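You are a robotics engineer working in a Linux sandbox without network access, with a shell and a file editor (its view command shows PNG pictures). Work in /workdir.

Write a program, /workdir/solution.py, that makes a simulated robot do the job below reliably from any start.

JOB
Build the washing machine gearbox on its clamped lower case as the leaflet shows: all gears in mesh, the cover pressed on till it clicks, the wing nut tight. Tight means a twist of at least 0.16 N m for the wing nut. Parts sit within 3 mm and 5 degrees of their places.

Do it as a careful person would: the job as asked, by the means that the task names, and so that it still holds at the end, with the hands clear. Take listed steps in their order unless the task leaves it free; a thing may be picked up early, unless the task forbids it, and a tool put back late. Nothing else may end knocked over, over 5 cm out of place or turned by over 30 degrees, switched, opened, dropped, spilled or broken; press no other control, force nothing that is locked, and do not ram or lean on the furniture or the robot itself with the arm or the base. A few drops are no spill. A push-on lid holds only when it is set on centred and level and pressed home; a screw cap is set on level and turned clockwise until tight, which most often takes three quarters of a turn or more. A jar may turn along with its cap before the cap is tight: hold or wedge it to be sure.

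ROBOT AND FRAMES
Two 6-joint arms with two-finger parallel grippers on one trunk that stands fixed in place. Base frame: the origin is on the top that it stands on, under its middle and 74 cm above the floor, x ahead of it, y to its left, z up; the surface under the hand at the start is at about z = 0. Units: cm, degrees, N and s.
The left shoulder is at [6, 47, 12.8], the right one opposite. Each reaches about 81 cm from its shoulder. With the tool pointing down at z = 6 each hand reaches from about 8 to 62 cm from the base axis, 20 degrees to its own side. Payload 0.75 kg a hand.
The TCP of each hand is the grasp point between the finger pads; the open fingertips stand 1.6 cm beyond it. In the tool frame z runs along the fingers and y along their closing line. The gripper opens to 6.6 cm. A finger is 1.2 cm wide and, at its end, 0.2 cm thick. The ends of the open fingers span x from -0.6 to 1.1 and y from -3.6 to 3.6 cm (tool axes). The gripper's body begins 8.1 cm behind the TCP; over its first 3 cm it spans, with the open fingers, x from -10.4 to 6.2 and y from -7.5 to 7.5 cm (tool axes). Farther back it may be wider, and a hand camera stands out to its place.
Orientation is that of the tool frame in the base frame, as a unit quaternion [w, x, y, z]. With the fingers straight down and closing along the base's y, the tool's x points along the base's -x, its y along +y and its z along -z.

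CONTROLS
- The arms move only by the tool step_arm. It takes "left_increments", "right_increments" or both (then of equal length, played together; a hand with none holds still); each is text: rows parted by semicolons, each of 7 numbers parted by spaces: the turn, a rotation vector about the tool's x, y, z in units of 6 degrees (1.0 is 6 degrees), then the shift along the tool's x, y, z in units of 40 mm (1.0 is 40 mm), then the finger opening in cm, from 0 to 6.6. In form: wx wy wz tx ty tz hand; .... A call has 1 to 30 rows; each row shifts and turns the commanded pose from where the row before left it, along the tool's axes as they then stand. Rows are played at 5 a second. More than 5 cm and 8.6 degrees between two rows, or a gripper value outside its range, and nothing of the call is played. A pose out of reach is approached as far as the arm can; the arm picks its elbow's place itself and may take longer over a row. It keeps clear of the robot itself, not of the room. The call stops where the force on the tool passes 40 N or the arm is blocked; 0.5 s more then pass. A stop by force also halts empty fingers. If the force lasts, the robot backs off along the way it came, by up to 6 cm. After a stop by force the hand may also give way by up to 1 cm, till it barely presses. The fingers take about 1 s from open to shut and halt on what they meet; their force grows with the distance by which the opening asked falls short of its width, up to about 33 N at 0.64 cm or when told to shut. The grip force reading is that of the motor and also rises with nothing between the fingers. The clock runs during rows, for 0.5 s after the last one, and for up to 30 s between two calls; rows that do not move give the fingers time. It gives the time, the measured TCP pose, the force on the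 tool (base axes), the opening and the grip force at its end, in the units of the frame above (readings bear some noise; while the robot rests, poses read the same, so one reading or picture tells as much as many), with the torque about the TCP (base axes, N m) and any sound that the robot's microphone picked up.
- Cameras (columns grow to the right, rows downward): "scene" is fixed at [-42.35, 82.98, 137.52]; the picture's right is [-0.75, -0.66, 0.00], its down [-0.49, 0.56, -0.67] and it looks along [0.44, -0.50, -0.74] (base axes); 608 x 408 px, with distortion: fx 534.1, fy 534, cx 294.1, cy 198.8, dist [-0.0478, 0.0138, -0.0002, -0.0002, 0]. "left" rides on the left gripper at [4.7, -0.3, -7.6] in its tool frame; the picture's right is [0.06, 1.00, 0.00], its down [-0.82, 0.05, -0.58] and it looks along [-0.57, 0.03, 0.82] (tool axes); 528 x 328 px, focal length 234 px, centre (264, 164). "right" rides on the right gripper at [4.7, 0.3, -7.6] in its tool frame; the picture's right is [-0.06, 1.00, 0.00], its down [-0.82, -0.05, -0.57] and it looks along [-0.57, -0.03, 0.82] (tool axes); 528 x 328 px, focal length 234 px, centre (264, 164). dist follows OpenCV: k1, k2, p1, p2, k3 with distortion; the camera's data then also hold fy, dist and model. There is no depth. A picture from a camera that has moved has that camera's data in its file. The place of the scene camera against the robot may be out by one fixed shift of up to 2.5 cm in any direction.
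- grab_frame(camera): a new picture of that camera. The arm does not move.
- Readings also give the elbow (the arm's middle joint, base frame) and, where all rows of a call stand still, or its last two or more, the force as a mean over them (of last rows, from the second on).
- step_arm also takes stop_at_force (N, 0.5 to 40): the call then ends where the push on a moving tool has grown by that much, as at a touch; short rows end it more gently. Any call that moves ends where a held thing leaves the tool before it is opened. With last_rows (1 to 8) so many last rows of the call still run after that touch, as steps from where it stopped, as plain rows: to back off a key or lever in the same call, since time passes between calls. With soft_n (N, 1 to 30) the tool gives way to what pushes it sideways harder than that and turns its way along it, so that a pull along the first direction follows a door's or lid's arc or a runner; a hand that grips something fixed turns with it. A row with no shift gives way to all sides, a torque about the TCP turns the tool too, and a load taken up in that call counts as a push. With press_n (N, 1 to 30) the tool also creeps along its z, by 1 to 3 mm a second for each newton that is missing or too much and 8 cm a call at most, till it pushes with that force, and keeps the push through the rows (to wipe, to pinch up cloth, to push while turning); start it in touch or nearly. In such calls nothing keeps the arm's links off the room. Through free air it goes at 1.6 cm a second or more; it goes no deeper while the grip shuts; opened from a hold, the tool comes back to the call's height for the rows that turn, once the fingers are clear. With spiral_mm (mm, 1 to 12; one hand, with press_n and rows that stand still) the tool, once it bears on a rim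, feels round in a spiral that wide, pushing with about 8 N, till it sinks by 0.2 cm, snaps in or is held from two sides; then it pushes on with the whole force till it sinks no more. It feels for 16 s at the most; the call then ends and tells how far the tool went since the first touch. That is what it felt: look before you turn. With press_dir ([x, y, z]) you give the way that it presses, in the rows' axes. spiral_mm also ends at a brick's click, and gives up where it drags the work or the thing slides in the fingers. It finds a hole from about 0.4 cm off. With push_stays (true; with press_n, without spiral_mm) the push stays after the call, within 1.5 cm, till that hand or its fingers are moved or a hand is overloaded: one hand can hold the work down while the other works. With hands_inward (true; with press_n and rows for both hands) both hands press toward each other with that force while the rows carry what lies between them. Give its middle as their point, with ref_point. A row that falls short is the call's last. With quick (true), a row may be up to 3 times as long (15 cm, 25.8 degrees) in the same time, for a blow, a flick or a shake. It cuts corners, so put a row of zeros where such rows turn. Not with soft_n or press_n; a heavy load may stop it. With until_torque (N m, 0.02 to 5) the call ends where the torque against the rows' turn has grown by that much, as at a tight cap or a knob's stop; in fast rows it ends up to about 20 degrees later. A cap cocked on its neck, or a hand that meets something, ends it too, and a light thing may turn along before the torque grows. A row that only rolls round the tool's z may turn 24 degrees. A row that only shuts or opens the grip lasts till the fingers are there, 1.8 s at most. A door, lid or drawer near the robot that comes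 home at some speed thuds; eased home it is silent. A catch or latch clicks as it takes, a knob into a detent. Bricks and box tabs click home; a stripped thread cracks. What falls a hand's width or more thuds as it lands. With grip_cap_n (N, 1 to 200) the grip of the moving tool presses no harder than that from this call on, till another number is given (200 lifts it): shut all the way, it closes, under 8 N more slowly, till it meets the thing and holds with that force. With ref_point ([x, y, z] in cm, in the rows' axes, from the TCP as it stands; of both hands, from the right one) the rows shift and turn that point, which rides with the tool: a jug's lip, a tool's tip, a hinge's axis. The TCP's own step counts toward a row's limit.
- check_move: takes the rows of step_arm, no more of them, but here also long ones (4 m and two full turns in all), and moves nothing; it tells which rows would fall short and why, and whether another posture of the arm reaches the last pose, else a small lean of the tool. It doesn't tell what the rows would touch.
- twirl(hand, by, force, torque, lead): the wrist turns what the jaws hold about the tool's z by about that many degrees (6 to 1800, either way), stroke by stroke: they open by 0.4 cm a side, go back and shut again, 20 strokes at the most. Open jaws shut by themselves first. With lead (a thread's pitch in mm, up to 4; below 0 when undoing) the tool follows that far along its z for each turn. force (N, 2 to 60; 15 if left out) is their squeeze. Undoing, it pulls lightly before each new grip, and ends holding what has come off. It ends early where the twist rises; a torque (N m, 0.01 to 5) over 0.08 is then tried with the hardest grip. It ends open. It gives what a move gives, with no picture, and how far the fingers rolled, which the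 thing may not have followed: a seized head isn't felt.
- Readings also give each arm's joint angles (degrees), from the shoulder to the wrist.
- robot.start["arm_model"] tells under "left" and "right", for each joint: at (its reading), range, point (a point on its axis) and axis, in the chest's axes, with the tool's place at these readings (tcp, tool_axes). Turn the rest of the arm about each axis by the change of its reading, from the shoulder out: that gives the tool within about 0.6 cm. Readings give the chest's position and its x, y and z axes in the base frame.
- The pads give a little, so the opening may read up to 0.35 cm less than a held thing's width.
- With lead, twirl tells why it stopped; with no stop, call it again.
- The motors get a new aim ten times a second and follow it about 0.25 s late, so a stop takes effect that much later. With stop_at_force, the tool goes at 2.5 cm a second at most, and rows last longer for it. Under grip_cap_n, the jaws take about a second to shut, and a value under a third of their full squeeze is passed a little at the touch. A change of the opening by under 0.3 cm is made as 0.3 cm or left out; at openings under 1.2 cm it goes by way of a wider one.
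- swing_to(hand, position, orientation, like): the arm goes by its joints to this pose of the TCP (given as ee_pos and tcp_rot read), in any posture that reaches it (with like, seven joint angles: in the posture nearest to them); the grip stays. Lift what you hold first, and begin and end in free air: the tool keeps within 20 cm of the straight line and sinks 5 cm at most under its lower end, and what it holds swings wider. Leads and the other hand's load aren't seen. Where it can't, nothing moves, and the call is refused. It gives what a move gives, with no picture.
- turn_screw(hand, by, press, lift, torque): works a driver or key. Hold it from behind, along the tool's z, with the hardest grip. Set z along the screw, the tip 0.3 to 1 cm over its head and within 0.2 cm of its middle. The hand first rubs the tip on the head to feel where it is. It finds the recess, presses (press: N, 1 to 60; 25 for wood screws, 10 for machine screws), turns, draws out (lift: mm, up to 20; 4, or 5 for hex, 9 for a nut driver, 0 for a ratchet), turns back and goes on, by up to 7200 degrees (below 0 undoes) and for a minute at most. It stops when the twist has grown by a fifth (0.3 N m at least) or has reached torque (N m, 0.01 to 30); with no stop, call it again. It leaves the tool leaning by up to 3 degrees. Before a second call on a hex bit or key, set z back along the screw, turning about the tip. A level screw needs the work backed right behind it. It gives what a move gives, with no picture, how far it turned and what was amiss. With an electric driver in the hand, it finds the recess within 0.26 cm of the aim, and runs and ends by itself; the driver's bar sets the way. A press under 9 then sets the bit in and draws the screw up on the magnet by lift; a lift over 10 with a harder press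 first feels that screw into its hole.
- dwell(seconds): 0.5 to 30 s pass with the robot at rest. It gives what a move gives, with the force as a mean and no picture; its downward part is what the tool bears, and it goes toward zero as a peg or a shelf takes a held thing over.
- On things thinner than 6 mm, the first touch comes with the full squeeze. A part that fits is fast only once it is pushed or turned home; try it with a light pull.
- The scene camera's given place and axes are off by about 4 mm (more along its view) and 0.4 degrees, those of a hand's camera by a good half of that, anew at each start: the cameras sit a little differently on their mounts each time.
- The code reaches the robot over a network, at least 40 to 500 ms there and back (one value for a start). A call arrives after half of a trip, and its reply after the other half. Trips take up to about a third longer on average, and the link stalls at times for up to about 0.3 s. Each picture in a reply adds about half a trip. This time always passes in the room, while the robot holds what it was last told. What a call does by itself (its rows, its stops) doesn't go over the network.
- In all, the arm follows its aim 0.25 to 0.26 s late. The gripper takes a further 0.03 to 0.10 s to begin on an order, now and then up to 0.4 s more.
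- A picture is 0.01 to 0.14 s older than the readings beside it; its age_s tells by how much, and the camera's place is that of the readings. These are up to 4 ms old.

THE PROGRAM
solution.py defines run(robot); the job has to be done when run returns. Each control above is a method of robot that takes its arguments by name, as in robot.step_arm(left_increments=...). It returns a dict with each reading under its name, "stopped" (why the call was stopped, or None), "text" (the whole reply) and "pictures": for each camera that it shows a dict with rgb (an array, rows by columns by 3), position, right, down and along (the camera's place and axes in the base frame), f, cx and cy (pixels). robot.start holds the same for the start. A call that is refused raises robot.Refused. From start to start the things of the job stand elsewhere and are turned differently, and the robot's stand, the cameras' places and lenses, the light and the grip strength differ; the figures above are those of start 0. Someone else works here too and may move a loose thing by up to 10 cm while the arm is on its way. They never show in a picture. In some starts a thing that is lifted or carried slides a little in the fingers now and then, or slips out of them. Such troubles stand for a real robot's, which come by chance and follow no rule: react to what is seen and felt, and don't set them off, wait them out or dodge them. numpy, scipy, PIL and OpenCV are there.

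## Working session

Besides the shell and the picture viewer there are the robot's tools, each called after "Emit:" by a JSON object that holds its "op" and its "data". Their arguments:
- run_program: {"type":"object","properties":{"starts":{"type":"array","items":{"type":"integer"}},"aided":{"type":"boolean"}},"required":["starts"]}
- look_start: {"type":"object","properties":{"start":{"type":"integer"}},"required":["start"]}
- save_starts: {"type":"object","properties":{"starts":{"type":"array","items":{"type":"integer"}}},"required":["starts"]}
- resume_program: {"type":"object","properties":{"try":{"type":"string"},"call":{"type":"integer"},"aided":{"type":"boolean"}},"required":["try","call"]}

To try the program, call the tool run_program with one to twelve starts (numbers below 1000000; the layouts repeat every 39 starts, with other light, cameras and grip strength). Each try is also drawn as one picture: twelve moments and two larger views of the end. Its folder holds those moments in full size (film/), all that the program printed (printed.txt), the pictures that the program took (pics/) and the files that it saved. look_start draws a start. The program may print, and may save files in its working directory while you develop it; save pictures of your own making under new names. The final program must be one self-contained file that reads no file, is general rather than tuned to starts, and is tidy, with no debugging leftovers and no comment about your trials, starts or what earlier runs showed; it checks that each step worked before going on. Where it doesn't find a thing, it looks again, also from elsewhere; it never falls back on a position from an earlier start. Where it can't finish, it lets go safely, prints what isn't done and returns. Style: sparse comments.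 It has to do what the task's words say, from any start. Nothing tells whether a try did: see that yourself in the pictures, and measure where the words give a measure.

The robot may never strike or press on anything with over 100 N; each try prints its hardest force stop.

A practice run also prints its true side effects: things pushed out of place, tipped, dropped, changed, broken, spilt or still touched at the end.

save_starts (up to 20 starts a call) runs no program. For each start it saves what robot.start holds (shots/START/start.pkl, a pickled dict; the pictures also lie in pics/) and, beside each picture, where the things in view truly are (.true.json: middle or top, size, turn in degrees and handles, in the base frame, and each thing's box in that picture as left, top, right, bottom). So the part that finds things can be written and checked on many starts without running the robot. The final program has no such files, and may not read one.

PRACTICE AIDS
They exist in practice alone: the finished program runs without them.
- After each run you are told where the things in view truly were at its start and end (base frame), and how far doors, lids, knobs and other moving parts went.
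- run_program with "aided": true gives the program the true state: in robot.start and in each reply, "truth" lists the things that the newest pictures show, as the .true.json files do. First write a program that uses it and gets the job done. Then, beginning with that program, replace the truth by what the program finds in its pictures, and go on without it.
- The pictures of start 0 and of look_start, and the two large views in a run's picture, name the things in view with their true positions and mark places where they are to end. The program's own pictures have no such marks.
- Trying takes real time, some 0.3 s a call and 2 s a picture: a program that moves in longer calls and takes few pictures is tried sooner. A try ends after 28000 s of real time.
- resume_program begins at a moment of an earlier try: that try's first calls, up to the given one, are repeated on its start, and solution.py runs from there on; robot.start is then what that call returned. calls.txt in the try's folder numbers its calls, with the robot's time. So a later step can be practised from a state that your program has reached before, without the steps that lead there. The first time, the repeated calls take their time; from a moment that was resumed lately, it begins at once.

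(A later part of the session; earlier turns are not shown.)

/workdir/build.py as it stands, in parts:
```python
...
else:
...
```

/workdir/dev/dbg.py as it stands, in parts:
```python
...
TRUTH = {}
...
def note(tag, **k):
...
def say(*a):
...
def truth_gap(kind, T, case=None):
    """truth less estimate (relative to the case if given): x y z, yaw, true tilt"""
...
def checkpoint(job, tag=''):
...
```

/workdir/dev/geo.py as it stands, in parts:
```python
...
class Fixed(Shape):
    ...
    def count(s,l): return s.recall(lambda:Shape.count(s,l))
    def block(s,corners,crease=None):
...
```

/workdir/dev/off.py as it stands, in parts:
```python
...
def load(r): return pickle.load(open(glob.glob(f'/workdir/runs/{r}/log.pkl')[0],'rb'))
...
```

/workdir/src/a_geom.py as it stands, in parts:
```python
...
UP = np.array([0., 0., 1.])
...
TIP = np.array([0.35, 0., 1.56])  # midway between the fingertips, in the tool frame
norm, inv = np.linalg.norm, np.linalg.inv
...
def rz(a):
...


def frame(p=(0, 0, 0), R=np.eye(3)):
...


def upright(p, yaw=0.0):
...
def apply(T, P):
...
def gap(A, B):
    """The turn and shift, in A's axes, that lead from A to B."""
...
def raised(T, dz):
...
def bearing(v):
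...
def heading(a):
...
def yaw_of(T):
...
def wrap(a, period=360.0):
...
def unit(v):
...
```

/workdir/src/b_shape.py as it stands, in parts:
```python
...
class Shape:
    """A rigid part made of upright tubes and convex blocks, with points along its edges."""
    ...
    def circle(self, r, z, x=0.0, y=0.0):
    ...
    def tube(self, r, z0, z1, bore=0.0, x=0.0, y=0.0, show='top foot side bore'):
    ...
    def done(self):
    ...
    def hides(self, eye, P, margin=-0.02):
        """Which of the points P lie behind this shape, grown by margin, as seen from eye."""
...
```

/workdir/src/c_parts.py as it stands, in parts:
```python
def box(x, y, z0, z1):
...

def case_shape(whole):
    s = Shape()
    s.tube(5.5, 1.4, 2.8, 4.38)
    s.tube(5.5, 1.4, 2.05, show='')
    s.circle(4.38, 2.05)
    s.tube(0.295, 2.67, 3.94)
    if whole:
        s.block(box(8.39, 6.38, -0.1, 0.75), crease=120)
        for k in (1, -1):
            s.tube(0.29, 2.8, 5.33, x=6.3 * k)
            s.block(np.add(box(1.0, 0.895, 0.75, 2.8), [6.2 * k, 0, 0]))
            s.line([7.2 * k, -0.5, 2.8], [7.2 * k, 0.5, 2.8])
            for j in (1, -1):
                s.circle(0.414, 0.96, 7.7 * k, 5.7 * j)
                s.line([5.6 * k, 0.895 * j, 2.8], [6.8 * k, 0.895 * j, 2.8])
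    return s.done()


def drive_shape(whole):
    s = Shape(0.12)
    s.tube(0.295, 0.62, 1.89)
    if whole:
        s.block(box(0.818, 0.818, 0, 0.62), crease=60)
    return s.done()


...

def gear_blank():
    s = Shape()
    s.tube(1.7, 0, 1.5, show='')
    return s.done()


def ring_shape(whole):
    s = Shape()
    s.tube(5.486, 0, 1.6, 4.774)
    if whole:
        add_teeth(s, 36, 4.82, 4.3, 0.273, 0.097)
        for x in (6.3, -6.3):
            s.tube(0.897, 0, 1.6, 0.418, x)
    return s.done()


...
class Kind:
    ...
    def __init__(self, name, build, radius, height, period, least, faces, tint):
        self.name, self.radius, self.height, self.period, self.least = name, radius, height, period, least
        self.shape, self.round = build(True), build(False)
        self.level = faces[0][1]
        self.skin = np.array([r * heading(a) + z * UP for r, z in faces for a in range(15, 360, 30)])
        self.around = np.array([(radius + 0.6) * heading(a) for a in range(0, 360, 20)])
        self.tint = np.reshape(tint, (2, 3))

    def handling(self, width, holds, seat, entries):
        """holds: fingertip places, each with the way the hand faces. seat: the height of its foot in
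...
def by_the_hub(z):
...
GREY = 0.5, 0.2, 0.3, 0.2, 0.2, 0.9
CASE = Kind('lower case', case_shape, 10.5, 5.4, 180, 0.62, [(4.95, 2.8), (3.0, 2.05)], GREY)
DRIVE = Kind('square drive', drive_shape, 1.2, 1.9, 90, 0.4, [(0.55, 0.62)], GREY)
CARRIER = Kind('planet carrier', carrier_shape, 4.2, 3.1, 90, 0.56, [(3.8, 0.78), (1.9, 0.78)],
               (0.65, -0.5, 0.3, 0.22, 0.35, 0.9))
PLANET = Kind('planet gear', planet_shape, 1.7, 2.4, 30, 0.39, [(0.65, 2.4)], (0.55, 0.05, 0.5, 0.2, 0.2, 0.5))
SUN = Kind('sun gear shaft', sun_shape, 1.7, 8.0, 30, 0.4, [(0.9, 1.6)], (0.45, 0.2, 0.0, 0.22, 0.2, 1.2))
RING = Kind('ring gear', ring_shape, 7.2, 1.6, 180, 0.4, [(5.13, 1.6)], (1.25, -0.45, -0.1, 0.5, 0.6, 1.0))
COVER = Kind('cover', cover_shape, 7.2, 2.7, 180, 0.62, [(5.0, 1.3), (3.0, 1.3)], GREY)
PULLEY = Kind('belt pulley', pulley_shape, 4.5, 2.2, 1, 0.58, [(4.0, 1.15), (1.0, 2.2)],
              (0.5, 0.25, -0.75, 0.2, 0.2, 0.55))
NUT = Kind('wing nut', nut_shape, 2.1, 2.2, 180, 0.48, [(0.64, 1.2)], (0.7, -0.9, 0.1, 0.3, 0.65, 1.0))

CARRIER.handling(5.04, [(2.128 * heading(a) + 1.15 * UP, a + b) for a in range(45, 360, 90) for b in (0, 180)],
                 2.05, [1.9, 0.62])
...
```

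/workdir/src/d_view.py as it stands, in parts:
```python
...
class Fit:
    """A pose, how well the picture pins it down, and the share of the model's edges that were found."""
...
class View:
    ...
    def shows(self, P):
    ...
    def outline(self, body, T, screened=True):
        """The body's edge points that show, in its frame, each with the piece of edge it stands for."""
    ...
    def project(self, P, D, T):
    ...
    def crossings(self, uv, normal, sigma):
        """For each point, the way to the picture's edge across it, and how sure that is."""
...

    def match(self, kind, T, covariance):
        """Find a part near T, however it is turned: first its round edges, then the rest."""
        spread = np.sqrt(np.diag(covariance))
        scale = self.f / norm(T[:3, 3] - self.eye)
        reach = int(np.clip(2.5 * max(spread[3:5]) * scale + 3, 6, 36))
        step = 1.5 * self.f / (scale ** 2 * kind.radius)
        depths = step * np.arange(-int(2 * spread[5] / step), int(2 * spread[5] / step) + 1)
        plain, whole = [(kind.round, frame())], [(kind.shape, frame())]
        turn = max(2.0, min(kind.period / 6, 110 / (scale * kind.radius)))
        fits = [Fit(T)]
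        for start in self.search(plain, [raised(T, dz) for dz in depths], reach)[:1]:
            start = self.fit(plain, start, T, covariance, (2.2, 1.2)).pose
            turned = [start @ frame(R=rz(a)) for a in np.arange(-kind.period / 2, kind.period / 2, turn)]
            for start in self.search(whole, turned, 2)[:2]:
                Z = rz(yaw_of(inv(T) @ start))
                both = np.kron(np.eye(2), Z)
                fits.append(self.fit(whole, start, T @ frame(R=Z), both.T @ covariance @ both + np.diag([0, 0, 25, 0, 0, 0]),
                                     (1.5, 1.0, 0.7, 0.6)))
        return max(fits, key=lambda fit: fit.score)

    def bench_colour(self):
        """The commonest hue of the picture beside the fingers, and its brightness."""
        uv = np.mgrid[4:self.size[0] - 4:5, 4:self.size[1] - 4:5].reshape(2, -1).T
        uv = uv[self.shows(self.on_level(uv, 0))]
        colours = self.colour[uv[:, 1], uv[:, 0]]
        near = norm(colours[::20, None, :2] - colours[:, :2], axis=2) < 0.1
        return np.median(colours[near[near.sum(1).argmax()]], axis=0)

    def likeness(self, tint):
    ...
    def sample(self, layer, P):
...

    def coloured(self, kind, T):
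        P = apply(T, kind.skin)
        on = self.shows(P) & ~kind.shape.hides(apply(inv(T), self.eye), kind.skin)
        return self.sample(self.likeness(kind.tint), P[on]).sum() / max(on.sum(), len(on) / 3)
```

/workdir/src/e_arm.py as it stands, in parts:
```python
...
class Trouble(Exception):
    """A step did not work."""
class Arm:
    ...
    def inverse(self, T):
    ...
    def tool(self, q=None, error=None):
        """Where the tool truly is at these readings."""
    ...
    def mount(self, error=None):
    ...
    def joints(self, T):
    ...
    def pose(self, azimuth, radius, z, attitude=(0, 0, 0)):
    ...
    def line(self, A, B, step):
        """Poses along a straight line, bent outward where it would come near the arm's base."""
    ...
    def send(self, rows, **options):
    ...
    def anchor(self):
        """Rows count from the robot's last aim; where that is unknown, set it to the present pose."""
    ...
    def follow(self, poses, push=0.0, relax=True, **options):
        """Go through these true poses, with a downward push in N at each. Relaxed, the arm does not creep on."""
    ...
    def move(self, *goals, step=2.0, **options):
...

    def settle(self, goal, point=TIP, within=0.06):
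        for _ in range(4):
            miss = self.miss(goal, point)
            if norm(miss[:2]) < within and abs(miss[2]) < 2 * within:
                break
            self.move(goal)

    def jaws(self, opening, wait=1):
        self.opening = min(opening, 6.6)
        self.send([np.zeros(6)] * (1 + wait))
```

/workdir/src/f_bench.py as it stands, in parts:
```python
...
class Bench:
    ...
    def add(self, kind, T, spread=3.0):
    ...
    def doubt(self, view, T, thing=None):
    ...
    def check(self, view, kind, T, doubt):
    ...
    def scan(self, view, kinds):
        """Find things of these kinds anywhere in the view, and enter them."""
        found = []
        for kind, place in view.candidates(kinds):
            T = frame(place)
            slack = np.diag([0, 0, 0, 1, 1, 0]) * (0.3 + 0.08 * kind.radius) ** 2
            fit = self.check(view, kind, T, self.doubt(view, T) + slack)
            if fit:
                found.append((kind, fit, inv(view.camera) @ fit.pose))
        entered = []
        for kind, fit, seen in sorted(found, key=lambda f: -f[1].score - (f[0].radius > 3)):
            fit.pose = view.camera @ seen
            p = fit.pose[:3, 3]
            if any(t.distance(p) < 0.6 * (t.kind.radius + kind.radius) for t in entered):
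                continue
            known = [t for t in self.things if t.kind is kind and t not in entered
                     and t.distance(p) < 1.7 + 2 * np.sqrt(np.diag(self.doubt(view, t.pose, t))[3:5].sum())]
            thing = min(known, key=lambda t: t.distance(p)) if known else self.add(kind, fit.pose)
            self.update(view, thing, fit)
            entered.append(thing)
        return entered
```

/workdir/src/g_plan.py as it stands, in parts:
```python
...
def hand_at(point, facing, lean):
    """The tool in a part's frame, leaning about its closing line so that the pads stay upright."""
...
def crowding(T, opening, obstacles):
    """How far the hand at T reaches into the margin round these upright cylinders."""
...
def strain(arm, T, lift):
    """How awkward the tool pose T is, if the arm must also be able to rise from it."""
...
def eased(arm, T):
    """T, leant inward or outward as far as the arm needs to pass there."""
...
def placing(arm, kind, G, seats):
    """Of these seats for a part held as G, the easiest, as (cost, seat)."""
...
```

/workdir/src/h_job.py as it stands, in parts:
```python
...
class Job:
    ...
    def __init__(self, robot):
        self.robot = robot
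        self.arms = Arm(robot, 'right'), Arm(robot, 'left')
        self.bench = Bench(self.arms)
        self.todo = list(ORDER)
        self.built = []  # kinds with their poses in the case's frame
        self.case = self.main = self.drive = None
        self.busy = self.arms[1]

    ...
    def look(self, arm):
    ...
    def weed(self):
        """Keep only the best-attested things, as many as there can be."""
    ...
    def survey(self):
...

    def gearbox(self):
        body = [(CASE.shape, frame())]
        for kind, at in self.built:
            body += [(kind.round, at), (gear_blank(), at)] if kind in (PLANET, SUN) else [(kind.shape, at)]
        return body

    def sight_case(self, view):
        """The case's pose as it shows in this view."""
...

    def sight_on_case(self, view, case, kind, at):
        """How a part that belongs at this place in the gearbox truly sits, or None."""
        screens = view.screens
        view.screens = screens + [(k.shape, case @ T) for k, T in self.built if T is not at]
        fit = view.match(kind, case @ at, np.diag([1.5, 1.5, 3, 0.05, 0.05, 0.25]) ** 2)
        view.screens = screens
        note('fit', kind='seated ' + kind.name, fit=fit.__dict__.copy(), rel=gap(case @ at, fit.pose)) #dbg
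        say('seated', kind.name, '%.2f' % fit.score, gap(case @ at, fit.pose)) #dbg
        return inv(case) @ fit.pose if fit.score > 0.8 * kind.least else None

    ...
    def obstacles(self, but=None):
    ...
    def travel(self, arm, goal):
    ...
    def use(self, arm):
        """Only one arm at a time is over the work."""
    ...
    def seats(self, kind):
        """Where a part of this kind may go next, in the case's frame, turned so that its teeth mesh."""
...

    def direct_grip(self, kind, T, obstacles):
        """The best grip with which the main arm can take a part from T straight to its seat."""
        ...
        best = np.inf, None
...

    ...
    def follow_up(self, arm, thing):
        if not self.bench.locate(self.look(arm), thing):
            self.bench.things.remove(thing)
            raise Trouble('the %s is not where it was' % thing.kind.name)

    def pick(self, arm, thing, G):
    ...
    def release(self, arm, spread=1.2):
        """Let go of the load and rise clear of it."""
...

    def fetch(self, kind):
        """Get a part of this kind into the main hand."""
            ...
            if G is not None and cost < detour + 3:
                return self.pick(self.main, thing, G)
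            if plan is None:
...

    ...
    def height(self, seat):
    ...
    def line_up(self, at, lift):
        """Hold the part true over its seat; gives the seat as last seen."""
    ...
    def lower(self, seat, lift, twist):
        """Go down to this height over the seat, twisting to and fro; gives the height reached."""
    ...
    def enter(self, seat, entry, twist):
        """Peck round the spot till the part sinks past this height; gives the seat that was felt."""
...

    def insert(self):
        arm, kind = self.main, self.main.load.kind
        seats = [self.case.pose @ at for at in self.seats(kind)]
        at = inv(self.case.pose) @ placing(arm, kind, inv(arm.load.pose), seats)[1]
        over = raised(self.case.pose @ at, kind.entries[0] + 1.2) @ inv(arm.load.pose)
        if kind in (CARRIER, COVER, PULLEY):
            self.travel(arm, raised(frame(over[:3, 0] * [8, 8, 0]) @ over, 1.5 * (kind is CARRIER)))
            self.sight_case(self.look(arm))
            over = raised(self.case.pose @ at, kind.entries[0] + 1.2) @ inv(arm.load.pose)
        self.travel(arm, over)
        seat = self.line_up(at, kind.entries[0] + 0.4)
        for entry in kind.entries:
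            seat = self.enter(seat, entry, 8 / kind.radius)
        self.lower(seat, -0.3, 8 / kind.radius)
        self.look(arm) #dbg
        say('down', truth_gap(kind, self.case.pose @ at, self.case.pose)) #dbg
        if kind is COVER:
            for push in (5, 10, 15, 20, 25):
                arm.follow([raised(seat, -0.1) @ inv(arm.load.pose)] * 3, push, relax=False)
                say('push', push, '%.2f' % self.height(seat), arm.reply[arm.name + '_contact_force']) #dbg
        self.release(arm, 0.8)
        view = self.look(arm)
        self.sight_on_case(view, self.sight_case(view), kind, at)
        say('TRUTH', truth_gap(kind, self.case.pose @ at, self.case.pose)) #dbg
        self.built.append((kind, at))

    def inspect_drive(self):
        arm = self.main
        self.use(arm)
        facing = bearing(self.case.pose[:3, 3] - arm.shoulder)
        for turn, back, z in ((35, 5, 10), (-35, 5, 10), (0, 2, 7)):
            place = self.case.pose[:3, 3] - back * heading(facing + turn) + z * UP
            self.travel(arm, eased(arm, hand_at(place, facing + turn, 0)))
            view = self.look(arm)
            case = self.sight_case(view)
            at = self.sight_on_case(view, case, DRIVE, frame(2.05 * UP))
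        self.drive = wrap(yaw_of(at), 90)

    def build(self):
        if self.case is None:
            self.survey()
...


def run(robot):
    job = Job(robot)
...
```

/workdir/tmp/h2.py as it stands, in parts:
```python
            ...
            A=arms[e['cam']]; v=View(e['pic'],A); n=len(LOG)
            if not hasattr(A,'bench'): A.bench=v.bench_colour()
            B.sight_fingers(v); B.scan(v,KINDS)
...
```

View /workdir/tmp/a.png

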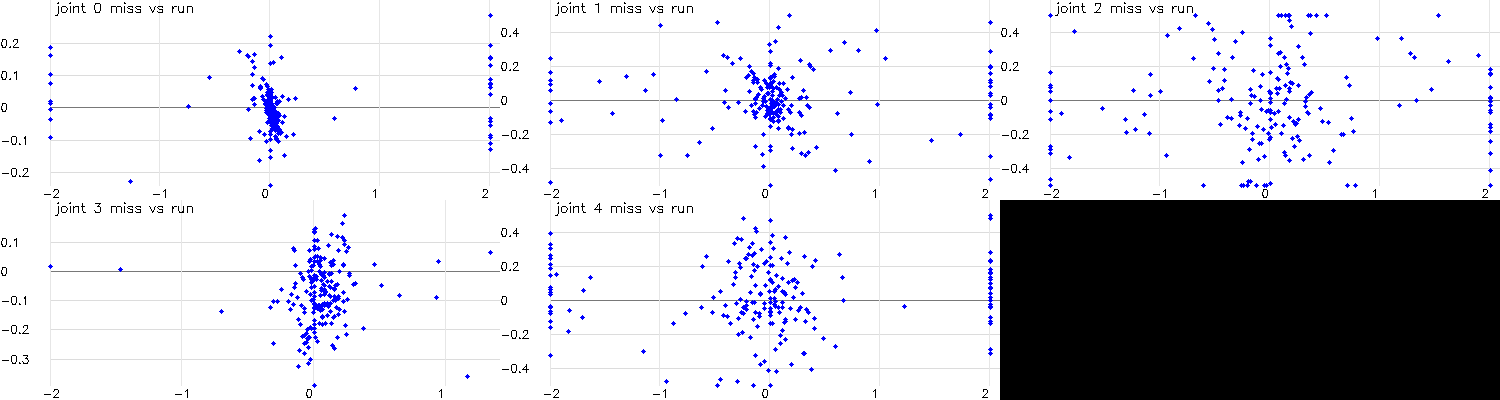

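```bash
cd /workdir && cat > dev/ed.py <<'E'
class F:
    def __init__(s,p): s.p='/workdir/'+p; s.s=open(s.p).read()
    def rep(s,a,b):
        assert s.s.count(a)==1,(s.s.count(a),a); s.s=s.s.replace(a,b); open(s.p,'w').write(s.s); return s
    def cut(s,a,z,b):
        i=s.s.index(a); j=s.s.index(z,i+1) if z else len(s.s); s.s=s.s[:i]+b+s.s[j:]; open(s.p,'w').write(s.s); return s
E
python3 - <<'E'
import sys; sys.path.insert(0,'dev')
from ed import F
f=F('src/c_parts.py')
f.cut('def case_shape','def drive_shape','''def case_shape(whole):
    s = Shape()
    s.tube(5.5, 1.6, 3.0, 4.38)
    s.tube(5.5, 1.6, 2.2, show='')
    s.circle(4.38, 2.2)
    s.tube(0.295, 2.85, 4.12)
    if whole:
        s.block(box(8.39, 6.38, 0.05, 0.95), crease=120)
        for k in (1, -1):
            s.tube(0.29, 3.0, 5.53, x=6.3 * k)
            s.block(np.add(box(1.0, 0.895, 0.95, 3.0), [6.2 * k, 0, 0]))
            s.line([7.2 * k, -0.5, 3.0], [7.2 * k, 0.5, 3.0])
            for j in (1, -1):
                s.circle(0.414, 1.16, 7.7 * k, 5.7 * j)
                s.line([5.6 * k, 0.895 * j, 3.0], [6.8 * k, 0.895 * j, 3.0])
    return s.done()


''')
f.cut('def gear_blank','def ring_shape','''def blank(r, height, bore=0.0):
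    """A disc that only hides what lies behind it."""
    s = Shape()
    s.tube(r, 0, height, bore, show='')
    return s.done()


def ears_shape(height):
    s = Shape(0.15)
    for x in (6.3, -6.3):
        s.tube(0.9, 0, height, 0.417, x, show='top side bore')
    return s.done()


''')
f.rep('''        self.level = faces[0][1]
''','''        self.level, self.ears = faces[0][1], None
''')
f.cut("CARRIER.handling(","ORDER =",'''RING.ears = [(ears_shape(1.6), frame()), (blank(5.6, 1.65, 4.3), frame())]
COVER.ears = [(ears_shape(0.7), frame()), (blank(5.6, 1.35), frame())]
CARRIER.handling(5.04, [(2.128 * heading(a) + 1.15 * UP, a + b) for a in range(45, 360, 90) for b in (0, 180)],
                 2.2, [1.95, 0.65])
PLANET.handling(1.77, by_the_hub(1.75), 3.0, [2.3])
SUN.handling(1.2, by_the_hub(3.0), 3.0, [2.4, 1.6])
RING.handling(1.19, [(4.89 * heading(a) + 0.55 * UP, a + 2 * wrap(a, 180)) for a in range(45, 360, 90)],
              3.0, [8.0, 2.6, 1.6])
COVER.handling(2.79, by_the_hub(1.6), 4.6, [6.4, 3.0, 1.0])
PULLEY.handling(2.98, by_the_hub(1.0), 7.6, [3.4])
NUT.handling(1.7, [(0.35 * UP, 0), (0.35 * UP, 180)], 9.8, [1.2])
''')

f=F('src/d_view.py')
f.cut('    def match(self','    def bench_colour','''    def eared(self, kind, T):
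        """Ear edges that are found where this pose has them, less those that are not."""
        P, D = self.outline(kind.ears, T)
        if len(P) < 5:
            return 0.0
        uv, normal, weight = self.project(P, D, T)
        return weight @ (self.crossings(uv, normal, 0.8)[1] - 0.35)

    def by_ears(self, kind, T, span=90):
        """Teeth and ribs repeat; only the ears tell how a ring or a cover is turned."""
        turns = [a for a in range(-120, 121, 10 if kind is RING else 60) if -span < a <= span]
        return T @ frame(R=rz(max(turns, key=lambda a: self.eared(kind, T @ frame(R=rz(a))) + 3 * (a == 0))))

    def match(self, kind, T, covariance):
        """Find a part near T: first its round edges, then how it is turned, then all of it."""
        spread = np.sqrt(np.diag(covariance))
        scale = self.f / norm(T[:3, 3] - self.eye)
        reach = int(np.clip(2.5 * max(spread[3:5]) * scale + 3, 6, 36))
        step = 1.5 * self.f / (scale ** 2 * kind.radius)
        depths = step * np.arange(-int(2 * spread[5] / step), int(2 * spread[5] / step) + 1)
        plain, whole = [(kind.round, frame())], [(kind.shape, frame())]
        turn = max(1.0, min(kind.period / 6, 110 / (scale * kind.radius)))
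        span = min(kind.period / 2, max(15, 3 * spread[2]))
        fits = []
        for start in self.search(plain, [raised(T, dz) for dz in depths], reach)[:1]:
            start = self.fit(plain, start, T, covariance, (2.2, 1.2)).pose
            turned = [start @ frame(R=rz(a)) for a in np.arange(-span, span, turn)]
            starts = self.search(whole, turned, 2)[:2] if span < 30 or not kind.ears else []
            for start in starts + (self.search(kind.ears, turned, 2)[:2] + [start] if kind.ears else []):
                Z = rz(yaw_of(inv(T) @ start))
                both = np.kron(np.eye(2), Z)
                loose = both.T @ covariance @ both + np.diag([0, 0, 25, 0, 0, 0])
                fits.append(self.fit(whole, start, T @ frame(R=Z), loose, (1.5, 1.0, 0.7, 0.6)))

        def merit(fit):
            if not kind.ears:
                return fit.score
            return fit.score + 0.02 * self.eared(kind, fit.pose) - 0.06 * (abs(yaw_of(inv(T) @ fit.pose)) > 5 + spread[2])

        return max(fits or [Fit(T)], key=merit)

''')
f.cut('    def coloured(self',None,'''    def coloured(self, kind, T):
        """The share of the part's top that has its hue; the hand's shadow may darken it."""
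        P = apply(T, kind.skin)
        on = self.shows(P) & ~kind.shape.hides(apply(inv(T), self.eye), kind.skin)
        shade = 3 if norm(T[:3, 3] - self.eye) < 20 else 1
        like = self.likeness(kind.tint * [[1, 1, 1], [1, 1, shade]])
        return self.sample(like, P[on]).sum() / max(on.sum(), len(on) / 3)
''')

f=F('src/f_bench.py')
f.rep('''            slack = np.diag([0, 0, 0, 1, 1, 0]) * (0.3 + 0.08 * kind.radius) ** 2
            fit = self.check(view, kind, T, self.doubt(view, T) + slack)
            if fit:''','''            slack = 0.3 + 0.08 * kind.radius
            fit = self.check(view, kind, T, self.doubt(view, T) + np.diag([0, 0, 90, slack, slack, 0]) ** 2)
            if fit and (not kind.ears or view.eared(kind, fit.pose) > 2):''')

f=F('src/e_arm.py')
f.cut('    def settle(self','    def jaws','''    def settle(self, goal, point=TIP, within=0.08):
        for _ in range(4):
            miss = self.miss(goal, point)
            if norm(miss[:2]) < within and abs(miss[2]) < 2 * within and norm(gap(self.tool(), goal)[:3]) < 1:
                break
            self.move(goal)
            within *= 1.15

    def roll(self, by):
        self.anchor()
        n = int(abs(by) / 23.9) + 1
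        self.aim = self.aim @ frame(R=rz(by))
        self.send([np.array([0, 0, by / n, 0, 0, 0])] * n)

''')

f=F('src/h_job.py')
f.rep('''        note('fit', kind='held \'''','''        if self.kind is RING:
            fit.pose = view.by_ears(RING, fit.pose, 25)
        note('fit', kind='held \'''')
f.rep('(gear_blank(), at)','(blank(1.7, 1.5), at)')
f.rep('''    def gearbox(self):''','''    def look_at(self, arm, place, distance, turn=0):
        """A view of this place past the open fingers, as steep as the arm can make it."""
        ray = unit(TIP - arm.mount()[:3, 3])
        facing = bearing(place - arm.shoulder) + turn
        poses = [hand_at(place, facing, lean) @ frame(ray * (10 - distance)) for lean in range(-25, 45, 5)]
        costs = [strain(arm, T, 0) + 0.3 * k + 9 * crowding(T, 6.6, self.obstacles()) for k, T in enumerate(poses)]
        self.use(arm)
        arm.opening = 6.6
        if min(costs) < np.inf:
            self.travel(arm, poses[np.argmin(costs)])
        return self.look(arm)

    def search(self, kind, near):
        """Look for a part round the place where it last was, then over the whole bench."""
        near = near * [1, 1, 0]
        arm = min(self.arms, key=lambda arm: norm((near - arm.shoulder)[:2]) - 15 * (arm is self.busy))
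        wanted = len(self.loose(kind)) + 1
        for offset, turn in ((0, 0), 0), ((8, 0), 40), ((0, 8), -40), ((-8, 0), 40), ((0, -8), -40):
            self.bench.scan(self.look_at(arm, near + [*offset, 0], 26, turn), [kind])
            self.weed()
            if len(self.loose(kind)) >= wanted:
                return
            say('not found', [(t['centre'], t['tilt']) for t in TRUTH['now'] or [] if kind.name in t['name']]) #dbg
        raise SystemError('lost') #dbg
        self.survey()

    def gearbox(self):''')
f.rep('''            self.bench.things.remove(thing)
            raise Trouble('the %s is not''','''            self.bench.things.remove(thing)
            self.lost = thing.kind, thing.pose
            raise Trouble('the %s is not''')
f.rep("self.case = self.main = self.drive = None","self.case = self.main = self.drive = self.lost = None")
f.rep('''                return self.pick(self.main, thing, G)''','''                if kind in (COVER, PULLEY):
                    self.rehearse(kind, G)
                return self.pick(self.main, thing, G)''')
f.rep('''    def fetch(self, kind):''','''    def rehearse(self, kind, G):
        """A wide part will hide the gearbox, so sight it first from where the hand will then be."""
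        self.use(self.main)
        self.main.opening = 6.6
        self.travel(self.main, raised(self.case.pose @ self.seat_for(kind, G), kind.entries[0] + 0.4) @ G)
        for _ in range(2):
            self.sight_case(self.look(self.main))

    def fetch(self, kind):''')
f.rep('''    def direct_grip(self''','''    def seat_for(self, kind, G):
        return inv(self.case.pose) @ placing(self.main, kind, G, [self.case.pose @ at for at in self.seats(kind)])[1]

    def direct_grip(self''')
f.cut('    def insert(self):','    def inspect_drive','''    def insert(self):
        arm, kind = self.main, self.main.load.kind
        at = self.seat_for(kind, inv(arm.load.pose))
        self.travel(arm, raised(self.case.pose @ at, kind.entries[0] + 1.0) @ inv(arm.load.pose))
        seat = self.line_up(at, kind.entries[0] + 0.4)
        if kind is RING:
            arm.move(raised(seat, 3.4) @ inv(arm.load.pose), step=0.8)
            seat = self.line_up(at, 3.0)
        for entry in kind.entries[kind in (RING, SUN):]:
            seat = self.enter(seat, entry, 8 / kind.radius)
        if kind is NUT:
            z = self.height(seat)
            arm.follow([seat @ upright((z - 0.1) * UP, -a) @ inv(arm.load.pose) for a in range(6, 140, 6)], relax=False)
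        else:
            self.lower(seat, -0.3, 8 / kind.radius)
        if kind is COVER:
            for push in (8, 14, 20, 25):
                arm.follow([raised(seat, -0.1) @ inv(arm.load.pose)] * 3, push, relax=False)
                say('push', push, '%.2f' % self.height(seat), arm.reply[arm.name + '_contact_force']) #dbg
                if 'snap' in arm.reply['text']:
                    break
        T = inv(seat) @ self.release(arm, 0.8)
        if kind is NUT:
            at = at @ upright(T[2, 3] * UP, yaw_of(T))
        self.built.append((kind, at))
        view = self.look(arm)
        self.sight_on_case(view, self.sight_case(view), kind, at)
        say('TRUTH', truth_gap(kind, self.case.pose @ at, self.case.pose)) #dbg

    def tighten(self):
        arm, G = self.main, hand_at(0.45 * UP, 0, 0)
        at = self.built.pop()[1]
        for k in range(20):
            arm.jaws(6.2)
            arm.roll(-110 - arm.q[5])
            view = self.look(arm)
            case = self.sight_case(view)
            seen = self.sight_on_case(view, case, NUT, at, 90)
            say([(t['name'][:8], t['foot_top_z'][0], t['yaw']) for t in TRUTH['now'] or [] if any(w in t['name'] for w in ('nut', 'sun', 'cover'))]) #dbg
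            at = upright(seen[2, 3] * UP, yaw_of(seen))
            at = min((at, at @ frame(R=rz(180))), key=lambda T: abs(wrap(arm.joints(case @ T @ G)[5] + 90)))
            arm.settle(case @ at @ G, within=0.12)
            arm.jaws(2.4)
            turn = 110 - arm.q[5]
            stroke = [case @ at @ frame(R=rz(-a)) @ G for a in np.arange(4, turn, 8 if k < 9 else 4)]
            try:
                arm.follow(stroke, relax=False, until_torque=0.14)
                say('stroke', k, arm.reply['right_wrist_torque'], arm.reply['right_contact_force']) #dbg
            except Trouble:
                a0 = -yaw_of(inv(case @ at) @ arm.tool() @ inv(G))
                for j in range(1, 40):
                    arm.follow([case @ at @ frame(R=rz(-a0 - 3 * j + d)) @ G for d in (1.5, 0)], relax=False)
                    torque = arm.reply['right_wrist_torque'][2]
                    lag = arm.inverse(arm.aim)[5] - arm.q[5]
                    self.look(arm)
                    say(' step', j, torque, 'q6 %.1f lag %.2f w %.2f' % (arm.q[5], lag, arm.width), [(t['foot_top_z'][0], t['yaw']) for t in TRUTH['now'] or [] if any(w in t['name'] for w in ('nut', 'sun'))]) #dbg
                    if abs(torque) > 1.2 or arm.q[5] > 160:
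                        break
                return

''')
f.rep("def sight_on_case(self, view, case, kind, at):","def sight_on_case(self, view, case, kind, at, turn=3):")
f.rep("np.diag([1.5, 1.5, 3, 0.05, 0.05, 0.25])","np.diag([1.5, 1.5, turn, 0.05, 0.05, 0.25])")
f.cut('    def build(self):','def run(robot)','''    def recover(self):
        arm = self.busy
        if any(a.aim is None for a in self.arms):
            for a in self.arms:
                a.aim = None
        if arm.load:
            arm.jaws(0.0, 2)
            if arm.width > arm.load.kind.width - 0.6:
                raise SystemError('still held') #dbg
            self.lost, arm.load = (arm.load.kind, arm.tool() @ arm.load.pose), None
            say('dropped', self.lost[0].name, 'from', self.lost[1][:3, 3], 'case', self.case.pose[:2, 3]) #dbg
        else:
            arm.jaws(arm.width + 1.5)
        arm.move(eased(arm, raised(arm.tool(), 6)))
        if self.lost:
            self.search(self.lost[0], self.lost[1][:3, 3])
            self.lost = None

    def build(self):
        if self.case is None:
            self.survey()
            self.inspect_drive()
        for _ in range(16):
            try:
                while self.todo:
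                    checkpoint(self) #dbg
                    self.fetch(self.todo[0])
                    self.insert()
                    self.todo.pop(0)
                break
            except Trouble as trouble:
                say('TROUBLE', trouble) #dbg
                checkpoint(self, 'trouble') #dbg
                self.recover()
        checkpoint(self, 'tighten') #dbg
        self.tighten()


''')
E
python3 build.py; cat > dev/sim.py <<'E'
E
rm dev/sim.py; sed -i "s/if not hasattr(A,'bench')/if A.bench is None/" tmp/h2.py; python3 tmp/h2.py 2 8 | head -8 | cut -c1-420
```

```text
1542 lines
2 time 36.0 fing [0.83, 0.9, 0.81, 0.88, 0.85, 0.87, 0.83, 0.86]
   [ 1.32 -0.15  0.82 -1.91 -1.88  0.5  -0.07 -0.09  0.03  0.22 -0.04 -0.52  0.16 -0.02  0.06 -0.14 -0.01] [-0.44 -0.15  4.82]
   [ 0.69  0.04  0.78 -0.68  1.65 -0.33 -0.17  0.01  0.1  -0.12  0.11 -0.   -0.26  0.    0.07 -0.1   0.01] [-0.47 -0.13  4.74]
  planet c [-0.49  0.22] 1 e2.1;  cover [0.06 0.28] 1 e1.9;  planet g [-0.31  0.35] -14 e1.1;  wing nut [-0.01 -0.04] 1 e0.5;  planet g [-0.1   0.06] -14 e0.3;  planet g [-0.36  0.01] -14 e1.6;  sun gear [-0.3   0.08] 3 e0.3;  belt pul [0.28 0.36] -0 e1.4;  ring gea [-0.59  0.34] 0 e1.2;  planet g [-0.44 -0.01] -14 e0.9;
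8 time 34.5 fing [0.89, 0.92, 0.87, 0.9, 0.86, 0.9, 0.87, 0.82]
   [ 0.92  0.6  -0.24 -0.72 -2.89 -0.83  0.03 -0.09 -0.03  0.06  0.17 -0.45 -0.03  0.09 -0.02 -0.03  0.01] [-0.36 -0.22  4.54]
   [ 0.72  0.06  0.61 -0.64 -0.56 -2.94 -0.06 -0.08 -0.01 -0.04 -0.19  0.09  0.04  0.01  0.06 -0.04 -0.  ] [-0.39 -0.21  4.61]
  planet c [0.38 0.27] 1 e1.1;  ring gea [0.14 0.32] 0 e1.4;  wing nut [0.9  0.48] 1 e0.9;  planet g [0.72 0.18] -14 e0.6;  sun gear [0.27 0.16] 2 e1.3;  planet g [0.46 0.33] -14 e0.5;  planet g [0.5  0.15] -14 e1.6;  cover [ 0.87 -0.  ] 1 e0.7;  planet g [ 0.42 -0.01] -15 e1.0;  belt pul [1.24 0.28] -0 e0.8;
```

```bash
cd /workdir && grep -n "^CASE" src/c_parts.py; sed -i 's/\[(4.95, 2.8), (3.0, 2.05)\]/[(4.95, 3.0), (3.0, 2.2)]/' src/c_parts.py; sed -i 's/frame(2.05 \* UP)/frame(CARRIER.seat * UP)/' src/h_job.py; (python3 tmp/h2.py 2 8 3 > tmp/o1 & python3 tmp/h2.py 9 11 15 > tmp/o2; wait); grep -ho "\(lower\|ring\|cover\)[^;]*;" tmp/o1 tmp/o2 | tr '\n' ' '; grep -c . tmp/o1; grep -h ';' tmp/o1 tmp/o2 | awk -F';' '{print NF-1}'; python3 build.py
```

```text
171:CASE = Kind('lower case', case_shape, 10.5, 5.4, 180, 0.62, [(4.95, 2.8), (3.0, 2.05)], GREY)
lower ca [38.49 -5.72] -89 e1.3; cover [0.07 0.26] 1 e1.8; ring gea [-0.57  0.36] 0 e1.2; lower ca [ 34.32 -10.69] -89 e1.2; ring gea [0.13 0.29] 0 e1.4; cover [ 0.81 -0.03] 1 e0.7; lower ca [ 28.11 -21.16] 90 e2.7; ring gea [-0.51 -0.22] -0 e0.7; cover [-0.54 -0.16] -0 e1.2; lower ca [ 33.75 -21.11] -90 e2.1; ring gea [-0.18 -0.16] 1 e1.1; cover [ 0.2 -0.1] 1 e2.1; lower ca [28.06 -6.07] -90 e1.1; cover [-0.58 -0.09] -0 e0.9; ring gea [-0.41 -0.08] -0 e0.5; lower ca [ 38.5  -16.27] 89 e1.2; cover [-0.41 -0.36] -1 e1.9; ring gea [ 0.36 -0.66] -0 e0.3; 28
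11
11
11
11
11
11
1542 lines
```

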